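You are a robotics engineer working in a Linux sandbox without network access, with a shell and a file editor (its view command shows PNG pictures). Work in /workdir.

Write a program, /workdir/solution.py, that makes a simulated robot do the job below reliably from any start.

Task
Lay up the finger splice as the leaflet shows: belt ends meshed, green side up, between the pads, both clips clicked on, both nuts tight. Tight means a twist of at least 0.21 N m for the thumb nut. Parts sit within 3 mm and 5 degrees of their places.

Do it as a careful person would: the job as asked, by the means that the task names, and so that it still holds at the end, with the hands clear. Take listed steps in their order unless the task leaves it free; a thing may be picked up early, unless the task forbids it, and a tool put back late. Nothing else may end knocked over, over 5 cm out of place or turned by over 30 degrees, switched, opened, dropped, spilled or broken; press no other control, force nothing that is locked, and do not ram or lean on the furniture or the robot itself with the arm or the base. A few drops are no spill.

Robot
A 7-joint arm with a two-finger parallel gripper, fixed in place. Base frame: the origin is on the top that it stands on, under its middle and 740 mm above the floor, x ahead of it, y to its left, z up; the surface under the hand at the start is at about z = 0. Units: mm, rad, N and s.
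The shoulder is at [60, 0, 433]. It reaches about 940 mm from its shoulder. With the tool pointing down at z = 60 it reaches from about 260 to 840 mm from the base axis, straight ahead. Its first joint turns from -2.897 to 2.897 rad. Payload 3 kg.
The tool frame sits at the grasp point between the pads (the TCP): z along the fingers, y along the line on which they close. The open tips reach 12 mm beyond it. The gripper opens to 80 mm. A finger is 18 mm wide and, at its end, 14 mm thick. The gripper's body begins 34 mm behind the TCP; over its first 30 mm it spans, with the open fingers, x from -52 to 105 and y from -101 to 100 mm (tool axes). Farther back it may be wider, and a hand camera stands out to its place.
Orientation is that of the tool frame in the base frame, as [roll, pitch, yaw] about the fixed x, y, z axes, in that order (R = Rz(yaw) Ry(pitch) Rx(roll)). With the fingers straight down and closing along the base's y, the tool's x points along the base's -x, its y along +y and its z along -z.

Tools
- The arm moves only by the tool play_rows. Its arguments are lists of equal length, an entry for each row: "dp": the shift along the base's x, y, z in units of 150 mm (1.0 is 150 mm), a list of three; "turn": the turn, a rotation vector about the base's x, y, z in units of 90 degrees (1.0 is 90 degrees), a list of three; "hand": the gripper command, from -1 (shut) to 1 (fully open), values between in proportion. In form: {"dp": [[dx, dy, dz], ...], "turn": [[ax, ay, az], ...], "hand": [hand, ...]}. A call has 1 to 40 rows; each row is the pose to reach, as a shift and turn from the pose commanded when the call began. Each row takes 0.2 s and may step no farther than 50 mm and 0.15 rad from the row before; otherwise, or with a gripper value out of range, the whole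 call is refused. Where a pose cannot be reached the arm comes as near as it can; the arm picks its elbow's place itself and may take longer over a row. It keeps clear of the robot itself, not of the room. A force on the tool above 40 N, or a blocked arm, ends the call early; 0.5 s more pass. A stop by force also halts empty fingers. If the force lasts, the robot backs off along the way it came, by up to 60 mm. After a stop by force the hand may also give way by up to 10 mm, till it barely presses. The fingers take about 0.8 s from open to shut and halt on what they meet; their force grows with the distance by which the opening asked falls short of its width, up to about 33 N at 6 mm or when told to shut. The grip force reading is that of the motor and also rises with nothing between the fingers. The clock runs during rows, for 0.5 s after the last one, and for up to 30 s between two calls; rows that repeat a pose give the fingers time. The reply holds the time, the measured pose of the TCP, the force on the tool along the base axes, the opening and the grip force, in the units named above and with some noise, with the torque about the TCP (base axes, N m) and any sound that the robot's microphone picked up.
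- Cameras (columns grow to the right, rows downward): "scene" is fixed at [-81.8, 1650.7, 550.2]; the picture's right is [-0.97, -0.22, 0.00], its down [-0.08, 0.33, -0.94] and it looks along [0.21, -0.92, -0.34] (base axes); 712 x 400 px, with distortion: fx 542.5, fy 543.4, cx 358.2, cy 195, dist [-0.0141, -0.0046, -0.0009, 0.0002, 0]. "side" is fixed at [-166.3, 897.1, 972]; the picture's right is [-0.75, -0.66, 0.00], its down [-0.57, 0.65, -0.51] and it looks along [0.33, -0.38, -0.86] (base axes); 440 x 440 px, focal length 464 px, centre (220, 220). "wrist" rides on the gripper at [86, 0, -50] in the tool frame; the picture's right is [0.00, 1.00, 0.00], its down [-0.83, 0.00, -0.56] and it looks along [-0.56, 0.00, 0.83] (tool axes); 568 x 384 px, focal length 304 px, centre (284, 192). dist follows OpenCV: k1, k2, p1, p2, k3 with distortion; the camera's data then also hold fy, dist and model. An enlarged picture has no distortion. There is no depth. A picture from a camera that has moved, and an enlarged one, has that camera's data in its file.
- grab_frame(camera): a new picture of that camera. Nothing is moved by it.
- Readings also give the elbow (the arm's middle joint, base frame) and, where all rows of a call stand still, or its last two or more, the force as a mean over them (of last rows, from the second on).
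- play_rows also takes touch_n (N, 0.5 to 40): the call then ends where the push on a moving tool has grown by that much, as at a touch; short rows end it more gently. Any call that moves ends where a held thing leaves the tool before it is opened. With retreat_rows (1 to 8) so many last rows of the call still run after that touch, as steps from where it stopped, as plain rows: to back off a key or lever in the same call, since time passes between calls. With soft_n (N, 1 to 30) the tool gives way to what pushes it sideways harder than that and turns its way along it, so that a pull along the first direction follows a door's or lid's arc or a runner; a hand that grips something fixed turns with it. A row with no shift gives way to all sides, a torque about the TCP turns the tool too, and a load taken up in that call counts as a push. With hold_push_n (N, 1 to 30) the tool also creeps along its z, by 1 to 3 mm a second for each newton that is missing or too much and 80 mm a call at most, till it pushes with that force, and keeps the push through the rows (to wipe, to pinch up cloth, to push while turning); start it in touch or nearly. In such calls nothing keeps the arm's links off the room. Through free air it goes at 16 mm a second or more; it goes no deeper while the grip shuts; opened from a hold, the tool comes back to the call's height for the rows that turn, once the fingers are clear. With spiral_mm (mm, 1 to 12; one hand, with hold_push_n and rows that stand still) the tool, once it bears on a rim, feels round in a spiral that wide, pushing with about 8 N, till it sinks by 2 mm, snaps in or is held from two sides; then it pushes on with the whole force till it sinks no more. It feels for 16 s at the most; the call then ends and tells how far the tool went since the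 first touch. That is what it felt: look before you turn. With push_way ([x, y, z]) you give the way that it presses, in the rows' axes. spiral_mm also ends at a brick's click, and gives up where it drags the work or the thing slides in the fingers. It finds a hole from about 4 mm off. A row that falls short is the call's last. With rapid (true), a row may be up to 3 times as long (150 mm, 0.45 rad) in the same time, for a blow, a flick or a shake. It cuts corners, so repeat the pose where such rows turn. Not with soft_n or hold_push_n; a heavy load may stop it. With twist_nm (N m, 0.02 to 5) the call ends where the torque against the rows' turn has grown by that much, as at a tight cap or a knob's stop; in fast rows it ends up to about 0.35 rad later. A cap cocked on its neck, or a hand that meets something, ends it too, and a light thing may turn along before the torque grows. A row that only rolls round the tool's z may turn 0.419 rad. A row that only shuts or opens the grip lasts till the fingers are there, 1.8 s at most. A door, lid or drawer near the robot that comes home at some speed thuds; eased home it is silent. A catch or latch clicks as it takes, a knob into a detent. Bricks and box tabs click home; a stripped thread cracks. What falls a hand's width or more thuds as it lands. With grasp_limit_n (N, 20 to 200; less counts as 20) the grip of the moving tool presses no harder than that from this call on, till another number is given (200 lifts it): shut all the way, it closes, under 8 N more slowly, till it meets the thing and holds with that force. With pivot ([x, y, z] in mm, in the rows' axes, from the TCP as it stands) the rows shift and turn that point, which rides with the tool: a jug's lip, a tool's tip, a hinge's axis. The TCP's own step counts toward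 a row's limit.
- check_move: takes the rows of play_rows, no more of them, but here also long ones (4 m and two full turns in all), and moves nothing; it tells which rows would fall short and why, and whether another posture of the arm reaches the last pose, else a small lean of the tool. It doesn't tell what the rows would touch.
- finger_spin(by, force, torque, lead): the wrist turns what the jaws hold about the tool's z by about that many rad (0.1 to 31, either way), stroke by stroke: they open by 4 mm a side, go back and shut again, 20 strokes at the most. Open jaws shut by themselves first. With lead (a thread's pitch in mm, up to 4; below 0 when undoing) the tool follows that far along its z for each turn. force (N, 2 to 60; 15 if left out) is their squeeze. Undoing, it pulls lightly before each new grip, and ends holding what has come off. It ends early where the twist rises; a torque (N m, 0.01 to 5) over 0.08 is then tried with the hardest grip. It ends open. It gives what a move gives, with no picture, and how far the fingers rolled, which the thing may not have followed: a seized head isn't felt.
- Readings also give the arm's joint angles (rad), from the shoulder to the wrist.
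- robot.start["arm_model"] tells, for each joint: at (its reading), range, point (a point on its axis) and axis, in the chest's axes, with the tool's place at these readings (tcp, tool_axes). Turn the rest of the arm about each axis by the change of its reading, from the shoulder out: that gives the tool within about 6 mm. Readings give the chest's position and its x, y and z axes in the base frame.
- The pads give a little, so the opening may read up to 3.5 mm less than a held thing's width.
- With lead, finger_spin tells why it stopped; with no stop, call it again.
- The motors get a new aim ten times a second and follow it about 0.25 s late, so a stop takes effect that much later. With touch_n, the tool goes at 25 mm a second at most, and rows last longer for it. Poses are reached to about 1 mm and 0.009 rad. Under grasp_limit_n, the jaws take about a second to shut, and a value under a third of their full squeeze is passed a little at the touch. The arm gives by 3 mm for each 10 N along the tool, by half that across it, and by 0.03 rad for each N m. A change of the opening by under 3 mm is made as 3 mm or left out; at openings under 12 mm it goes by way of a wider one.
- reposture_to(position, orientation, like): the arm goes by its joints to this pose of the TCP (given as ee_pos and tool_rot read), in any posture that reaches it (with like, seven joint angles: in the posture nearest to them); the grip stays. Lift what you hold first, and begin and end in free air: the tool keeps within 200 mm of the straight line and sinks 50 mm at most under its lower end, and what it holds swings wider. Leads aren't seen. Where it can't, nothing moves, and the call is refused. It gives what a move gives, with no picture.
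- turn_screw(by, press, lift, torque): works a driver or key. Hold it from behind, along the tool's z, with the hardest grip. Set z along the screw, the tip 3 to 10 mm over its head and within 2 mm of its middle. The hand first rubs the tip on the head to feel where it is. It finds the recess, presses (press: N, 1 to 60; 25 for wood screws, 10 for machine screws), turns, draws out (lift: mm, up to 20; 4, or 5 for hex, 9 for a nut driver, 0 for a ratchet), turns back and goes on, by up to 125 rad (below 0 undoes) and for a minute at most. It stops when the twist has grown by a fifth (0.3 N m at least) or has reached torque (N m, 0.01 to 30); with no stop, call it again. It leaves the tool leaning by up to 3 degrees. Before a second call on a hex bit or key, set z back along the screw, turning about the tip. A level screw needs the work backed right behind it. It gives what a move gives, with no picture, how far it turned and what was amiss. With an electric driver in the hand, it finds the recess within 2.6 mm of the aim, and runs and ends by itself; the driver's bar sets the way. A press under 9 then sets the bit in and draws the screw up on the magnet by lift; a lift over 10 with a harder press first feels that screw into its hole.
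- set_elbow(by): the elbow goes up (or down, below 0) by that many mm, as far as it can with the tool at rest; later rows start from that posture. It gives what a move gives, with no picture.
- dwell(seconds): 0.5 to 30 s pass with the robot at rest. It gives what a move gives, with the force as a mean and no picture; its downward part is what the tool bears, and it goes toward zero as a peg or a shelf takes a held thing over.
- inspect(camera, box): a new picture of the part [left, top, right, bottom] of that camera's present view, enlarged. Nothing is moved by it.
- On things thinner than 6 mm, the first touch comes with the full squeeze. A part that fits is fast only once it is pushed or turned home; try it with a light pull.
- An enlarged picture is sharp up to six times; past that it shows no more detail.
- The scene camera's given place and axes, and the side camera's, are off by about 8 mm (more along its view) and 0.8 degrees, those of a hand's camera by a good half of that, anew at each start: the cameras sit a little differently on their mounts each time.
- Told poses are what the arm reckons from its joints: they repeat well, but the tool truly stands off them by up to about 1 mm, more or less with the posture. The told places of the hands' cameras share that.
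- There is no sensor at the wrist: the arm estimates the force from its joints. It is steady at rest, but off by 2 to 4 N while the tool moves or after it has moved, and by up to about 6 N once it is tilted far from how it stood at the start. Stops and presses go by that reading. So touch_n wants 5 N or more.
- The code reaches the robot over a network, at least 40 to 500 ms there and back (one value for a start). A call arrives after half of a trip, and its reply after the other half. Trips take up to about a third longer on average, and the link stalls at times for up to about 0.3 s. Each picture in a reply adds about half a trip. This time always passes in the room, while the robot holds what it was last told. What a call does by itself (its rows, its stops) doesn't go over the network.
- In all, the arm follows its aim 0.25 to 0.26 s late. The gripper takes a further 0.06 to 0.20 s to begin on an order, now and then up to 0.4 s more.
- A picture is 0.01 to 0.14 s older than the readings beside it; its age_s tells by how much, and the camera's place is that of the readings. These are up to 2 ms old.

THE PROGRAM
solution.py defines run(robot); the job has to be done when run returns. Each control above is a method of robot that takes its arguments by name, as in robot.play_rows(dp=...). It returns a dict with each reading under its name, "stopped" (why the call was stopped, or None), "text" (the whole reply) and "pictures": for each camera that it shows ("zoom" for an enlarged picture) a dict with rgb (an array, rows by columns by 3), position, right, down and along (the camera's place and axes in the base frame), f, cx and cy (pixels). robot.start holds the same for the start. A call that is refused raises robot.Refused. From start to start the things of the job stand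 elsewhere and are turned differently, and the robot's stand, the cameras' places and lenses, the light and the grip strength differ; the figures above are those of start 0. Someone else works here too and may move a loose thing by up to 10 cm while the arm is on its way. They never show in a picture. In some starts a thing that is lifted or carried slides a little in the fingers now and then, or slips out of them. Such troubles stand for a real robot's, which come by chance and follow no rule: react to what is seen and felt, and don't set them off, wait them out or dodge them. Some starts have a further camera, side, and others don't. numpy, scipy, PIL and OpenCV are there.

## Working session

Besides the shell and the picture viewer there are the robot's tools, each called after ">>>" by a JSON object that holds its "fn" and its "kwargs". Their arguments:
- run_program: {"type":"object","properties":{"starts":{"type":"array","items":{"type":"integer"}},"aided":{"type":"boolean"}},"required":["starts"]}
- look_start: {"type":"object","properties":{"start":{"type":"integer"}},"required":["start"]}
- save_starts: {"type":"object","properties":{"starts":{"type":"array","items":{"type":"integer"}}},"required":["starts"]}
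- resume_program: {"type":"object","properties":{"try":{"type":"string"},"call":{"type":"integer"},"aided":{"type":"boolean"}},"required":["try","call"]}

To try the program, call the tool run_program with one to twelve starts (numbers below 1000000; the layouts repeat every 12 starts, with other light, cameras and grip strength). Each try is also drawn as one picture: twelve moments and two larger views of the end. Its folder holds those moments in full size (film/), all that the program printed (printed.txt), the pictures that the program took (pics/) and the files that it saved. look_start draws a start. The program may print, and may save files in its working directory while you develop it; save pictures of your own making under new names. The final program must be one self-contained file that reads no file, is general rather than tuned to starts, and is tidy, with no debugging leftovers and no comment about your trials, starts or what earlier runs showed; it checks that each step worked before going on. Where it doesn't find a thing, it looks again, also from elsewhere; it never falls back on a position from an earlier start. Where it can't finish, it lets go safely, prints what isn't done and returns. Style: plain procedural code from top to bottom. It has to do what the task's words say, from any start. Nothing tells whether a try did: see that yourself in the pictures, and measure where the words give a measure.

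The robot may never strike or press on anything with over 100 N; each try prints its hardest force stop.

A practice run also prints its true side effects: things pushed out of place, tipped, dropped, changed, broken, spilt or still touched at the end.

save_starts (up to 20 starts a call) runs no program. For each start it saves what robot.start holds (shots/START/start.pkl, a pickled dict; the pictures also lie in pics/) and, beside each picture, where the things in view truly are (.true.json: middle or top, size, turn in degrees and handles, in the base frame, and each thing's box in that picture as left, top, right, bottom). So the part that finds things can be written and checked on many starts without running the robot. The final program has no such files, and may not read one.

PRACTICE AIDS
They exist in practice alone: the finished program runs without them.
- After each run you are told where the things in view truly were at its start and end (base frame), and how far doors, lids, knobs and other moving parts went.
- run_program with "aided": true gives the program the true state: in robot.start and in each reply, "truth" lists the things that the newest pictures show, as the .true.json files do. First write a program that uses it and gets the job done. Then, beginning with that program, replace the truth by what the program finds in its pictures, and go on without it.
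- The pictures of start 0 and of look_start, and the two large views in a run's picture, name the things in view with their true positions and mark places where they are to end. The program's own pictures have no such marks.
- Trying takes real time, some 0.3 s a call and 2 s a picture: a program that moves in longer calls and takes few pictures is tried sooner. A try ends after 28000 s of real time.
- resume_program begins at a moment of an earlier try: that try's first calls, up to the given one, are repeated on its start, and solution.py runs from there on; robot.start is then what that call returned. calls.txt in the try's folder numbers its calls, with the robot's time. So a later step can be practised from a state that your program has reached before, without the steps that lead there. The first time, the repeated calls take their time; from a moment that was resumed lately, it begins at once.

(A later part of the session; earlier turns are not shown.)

View /workdir/dev/ends_089.png

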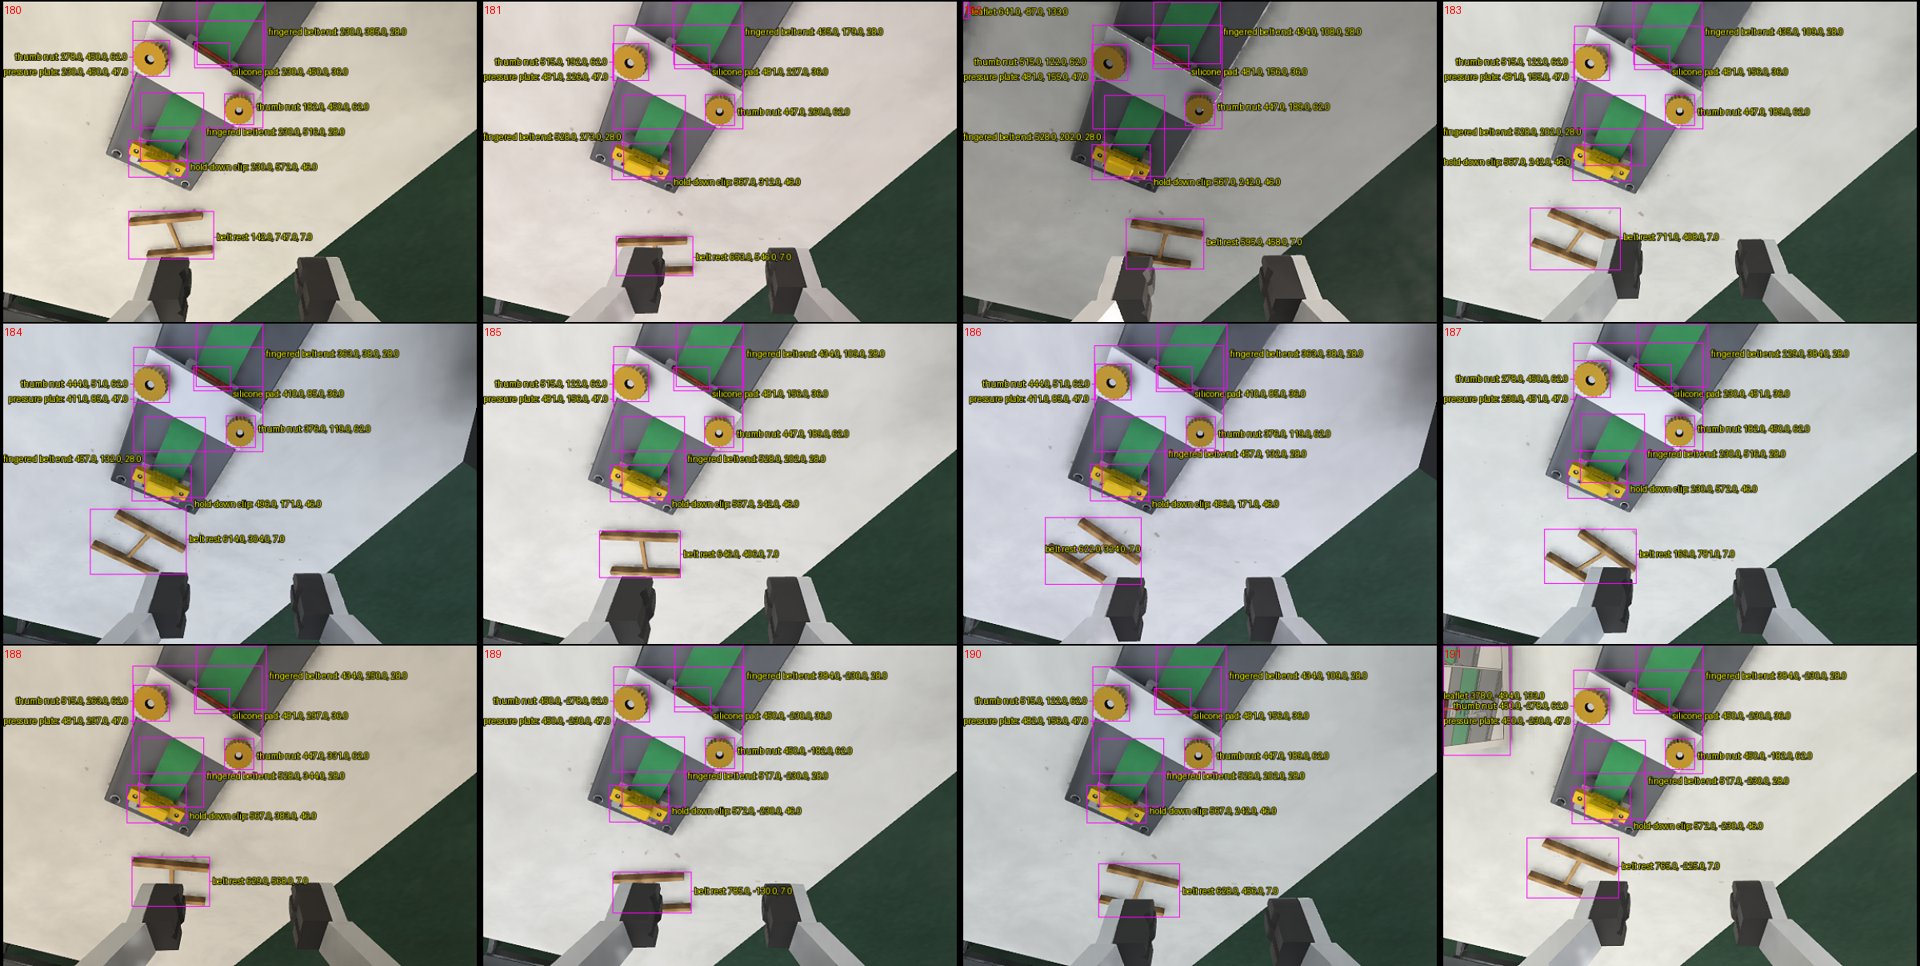

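```bash
cd /workdir && grep -n "def press_clip\|def click\|def let_go\|def work_fingers\|def move(" solution.py; sed -n '/^def move(/,/^def /p' solution.py | head -60; cat > solution.py <<'EOF'
def run(robot):
    print(robot.start['text'].replace('\n', ' | ')[:700])
EOF
```

```text
744:def move(cell, keys, length=40.0, **options):
786:def work_fingers(cell, opening):
1397:def let_go(cell, opening):
1501:def press_clip(cell, height):
def move(cell, keys, length=40.0, **options):
    """Moves the tool through these poses, so many mm to a row. Tells whether it went all the way unstopped.

    Rows count from the commanded pose, which no reply tells. So cell['aim'] keeps track of it: after a stop it
    lies on the rows' line, and what error creeps in is taken out bit by bit with the measured pose.
    """
    poses = spaced([cell['aim']] + keys + keys[-1:], length)
    while poses:
        batch, poses, before = poses[:24], poses[24:], cell['tool']
        reply = note(cell, cell['robot'].play_rows(**as_rows(cell, batch), **options))
        error = offset(cell['tool'], batch[-1])
        if reply['stopped'] or norm(error[:3]) > 6 or norm(error[3:]) > 0.06:
            nearest = min(spaced([cell['aim']] + batch, 0.3), key=lambda pose: apart(pose, cell['tool']))
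            cell['aim'] = nearest if apart(nearest, cell['tool']) < 4 else cell['tool']
            check_grip(cell, before)
            return False
        cell['aim'] = nudge(batch[-1], 0.25 * error)
        check_grip(cell, before)
    return True


def check_grip(cell, before):
```

>>> {"fn": "resume_program", "kwargs": {"try": "089_start188", "call": 132}}

```text
start 188: the program ran to its end; ended at 268 s after 0 calls; force stops 1, the hardest at 40 N; side effects: layup clip is still touched; picture: runs/090_start188/film.png
truly, at the start (base frame, mm): fingered belt end middle [590.0, 573.0, 17.0], turned -111.0 degrees; silicone pad middle [268.0, 228.0, 5.0], turned -96.0 degrees; fingered belt end middle [659.0, 547.0, 17.0], turned -111.0 degrees; silicone pad middle [186.0, 142.0, 5.0], turned -155.0 degrees; pressure plate middle [508.0, 109.0, 6.0], turned -106.0 degrees; hold-down clip middle [633.0, 301.0, 14.0], turned -136.0 degrees; thumb nut middle [375.0, -5.0, 9.0], turned -123.0 degrees; hold-down clip middle [715.0, 413.0, 9.0], turned -94.0 degrees; thumb nut middle [281.0, 13.0, 9.0], turned -167.0 degrees
truly, at the end (base frame, mm): fingered belt end middle [528.0, 344.0, 29.0], turned -135.0 degrees; silicone pad middle [481.0, 297.0, 21.0], turned 45.0 degrees; fingered belt end middle [434.0, 250.0, 29.0], turned 45.0 degrees; silicone pad middle [186.0, 142.0, 5.0], turned -155.0 degrees; pressure plate middle [508.0, 109.0, 6.0], turned -106.0 degrees; hold-down clip middle [395.0, 211.0, 46.0], turned -135.0 degrees; thumb nut middle [375.0, -5.0, 9.0], turned -123.0 degrees; hold-down clip middle [567.0, 383.0, 46.0], turned 45.0 degrees; thumb nut middle [281.0, 13.0, 9.0], turned -167.0 degrees; belt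 rest middle [629.0, 568.0, 7.0], turned -111.0 degrees; leaflet middle [785.0, 97.0, 133.0], turned -133.0 degrees
time: 268.1 | ee_pos: [567.0, 383.3, 58.8] | tool_rot: [-3.14, 0.002, -2.356] | ft_force: [0.2, -1.0, -0.9] | ft_torque: [-0.01, 0.11, 0.16] | grip_width: 46.2 | grasp_force: 0.1 | joint angles: [0.707, 0.888, -0.058, 1.775, 0.094, 0.48, -0.199] | elbow: [288.9, 189.1, 568.0] | joints allow a turn about the tool's z of: [2.793, -4.014] | chest position: [-0.0, 0.2, 432.9] | chest axes: [[1.0, 0.0, 0.0], [0.0, 1.0, 0.0], [0.0, 0.0, 1.0]] | stops so far: 1, the hardest at 40 N | stopped in row 2: the force on the tool passed its limit at 40 N (the readings are from after the stop); the commanded pose is now the measured one
```

>>> {"fn": "resume_program", "kwargs": {"try": "089_start186", "call": 142}}

```text
start 186: the program ran to its end; ended at 272 s after 0 calls; force stops 1, the hardest at 40 N; side effects: layup clip is still touched; picture: runs/091_start186/film.png
truly, at the start (base frame, mm): fingered belt end middle [598.0, 355.0, 17.0], turned -154.0 degrees; silicone pad middle [191.0, 23.0, 5.0], turned -119.0 degrees; fingered belt end middle [630.0, 288.0, 17.0], turned -154.0 degrees; silicone pad middle [143.0, -133.0, 5.0], turned 68.0 degrees; pressure plate middle [464.0, -50.0, 6.0], turned 30.0 degrees; hold-down clip middle [576.0, 98.0, 14.0], turned -158.0 degrees; thumb nut middle [244.0, -213.0, 9.0], turned -133.0 degrees; hold-down clip middle [680.0, 125.0, 9.0], turned 108.0 degrees; thumb nut middle [98.0, -221.0, 9.0], turned 137.0 degrees; belt rest middle [622.0, 325.0, 7.0], turned -154.0 degrees
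truly, at the end (base frame, mm): fingered belt end middle [363.0, 38.0, 29.0], turned 45.0 degrees; silicone pad middle [410.0, 85.0, 21.0], turned 46.0 degrees; fingered belt end middle [457.0, 132.0, 29.0], turned -135.0 degrees; silicone pad middle [143.0, -133.0, 5.0], turned 68.0 degrees; pressure plate middle [464.0, -50.0, 6.0], turned 30.0 degrees; hold-down clip middle [324.0, -1.0, 46.0], turned -135.0 degrees; thumb nut middle [244.0, -213.0, 9.0], turned -133.0 degrees; hold-down clip middle [342.0, 280.0, 14.0], turned 48.0 degrees; thumb nut middle [98.0, -221.0, 9.0], turned 137.0 degrees; belt rest middle [622.0, 324.0, 7.0], turned -154.0 degrees
time: 271.7 | ee_pos: [343.7, 280.2, 27.5] | tool_rot: [-3.14, 0.0, -2.297] | ft_force: [0.4, -1.2, 0.3] | mean force: [0.39, -0.36, 3.88] | ft_torque: [-0.17, 0.0, 0.27] | grip_width: 33.4 | grasp_force: 27.8 | joint angles: [0.841, 0.698, 0.068, 2.503, 0.656, -0.073, -0.607] | elbow: [232.8, 202.0, 622.0] | joints allow a turn about the tool's z of: [3.142, -4.712] | chest position: [0.1, -0.0, 432.9] | chest axes: [[1.0, 0.0, 0.0], [0.0, 1.0, 0.0], [0.0, 0.0, 1.0]] | stops so far: 1, the hardest at 40 N | stopped in row 1: the force on the tool passed its limit at 40 N (the readings are from after the stop); the commanded pose is now the measured one
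```

```bash
cd /workdir && cp dev/final_candidate.py solution.py && cmp solution.py dev/final_candidate.py && echo restored
```

```text
restored
```

```bash
cd /workdir && sed -n '786,800p;1397,1412p;1501,1508p' solution.py; sed -n '/^def lay(/,$p' solution.py | head -120
```

```text
def work_fingers(cell, opening):
    set_opening(cell, opening)
    note(cell, cell['robot'].play_rows(**as_rows(cell, [cell['aim']] * 5)))


def reposture(cell, tool):
    """Goes to a pose in free air by the joints, which also brings the elbow back on top. Tells whether it could."""
    _, azimuth, _, _, _, yaw = polar(tool)
    like = [np.radians(azimuth), 0.0, 0.0, 2.1, 0.0, 1.2, -np.radians(yaw)]
    before, orientation = cell['tool'], Rotation.from_matrix(tool[:3, :3]).as_euler('xyz').tolist()
    try:
        reply = cell['robot'].reposture_to(position=tool[:3, 3].tolist(), orientation=orientation, like=like)
    except cell['robot'].Refused:
        return False
    note(cell, reply)
def let_go(cell, opening):
    """Opens the fingers so far and backs away from the part."""
    cell['held'] = None
    work_fingers(cell, opening)
    move(cell, [backed(cell['aim'], 25), backed(cell['aim'], 70)], 12)


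def first_in_reach(cell, tools, height):
    """The first of these tool poses that can be reached from so far above, if need be in another posture; or None."""
    for _ in range(2):
        for tool in tools:
            if in_reach(cell, raised(tool, height), tool):
                return tool
        if not (tools and tidy_arm(cell)):
            break
    return None
def press_clip(cell, height):
    """Pushes the clip down onto its pins, feeling for them if it stands on their tops. Tells whether it snapped on."""
    heard = cell['reply']['text'] + (push(cell, 15, spiral_mm=2) if height > 5 else '')
    for force in (15, 29):
        if 'snap' not in heard and 'click' not in heard:
            heard += push(cell, force)
    return 'snap' in heard or 'click' in heard
```

```bash
cd /workdir && cmp solution.py dev/final_candidate.py && cmp solution.py runs/089_start191/solution.py && cmp solution.py runs/079_start168/solution.py && echo "solution.py is the file tried in runs 079 and 089" && python3 -m py_compile solution.py && cat runs/079_start*/printed.txt runs/089_start*/printed.txt | sort | uniq -c && grep -l slipped runs/079_start*/printed.txt runs/089_start*/printed.txt | wc -l
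```

```text
solution.py is the file tried in runs 079 and 089
      1 The belt slipped out of the fingers; looking for it.
      5 The clip slipped out of the fingers; looking for it.
      7 The nut slipped out of the fingers; looking for it.
      3 The pad slipped out of the fingers; looking for it.
     24 The splice is laid up.
7
```

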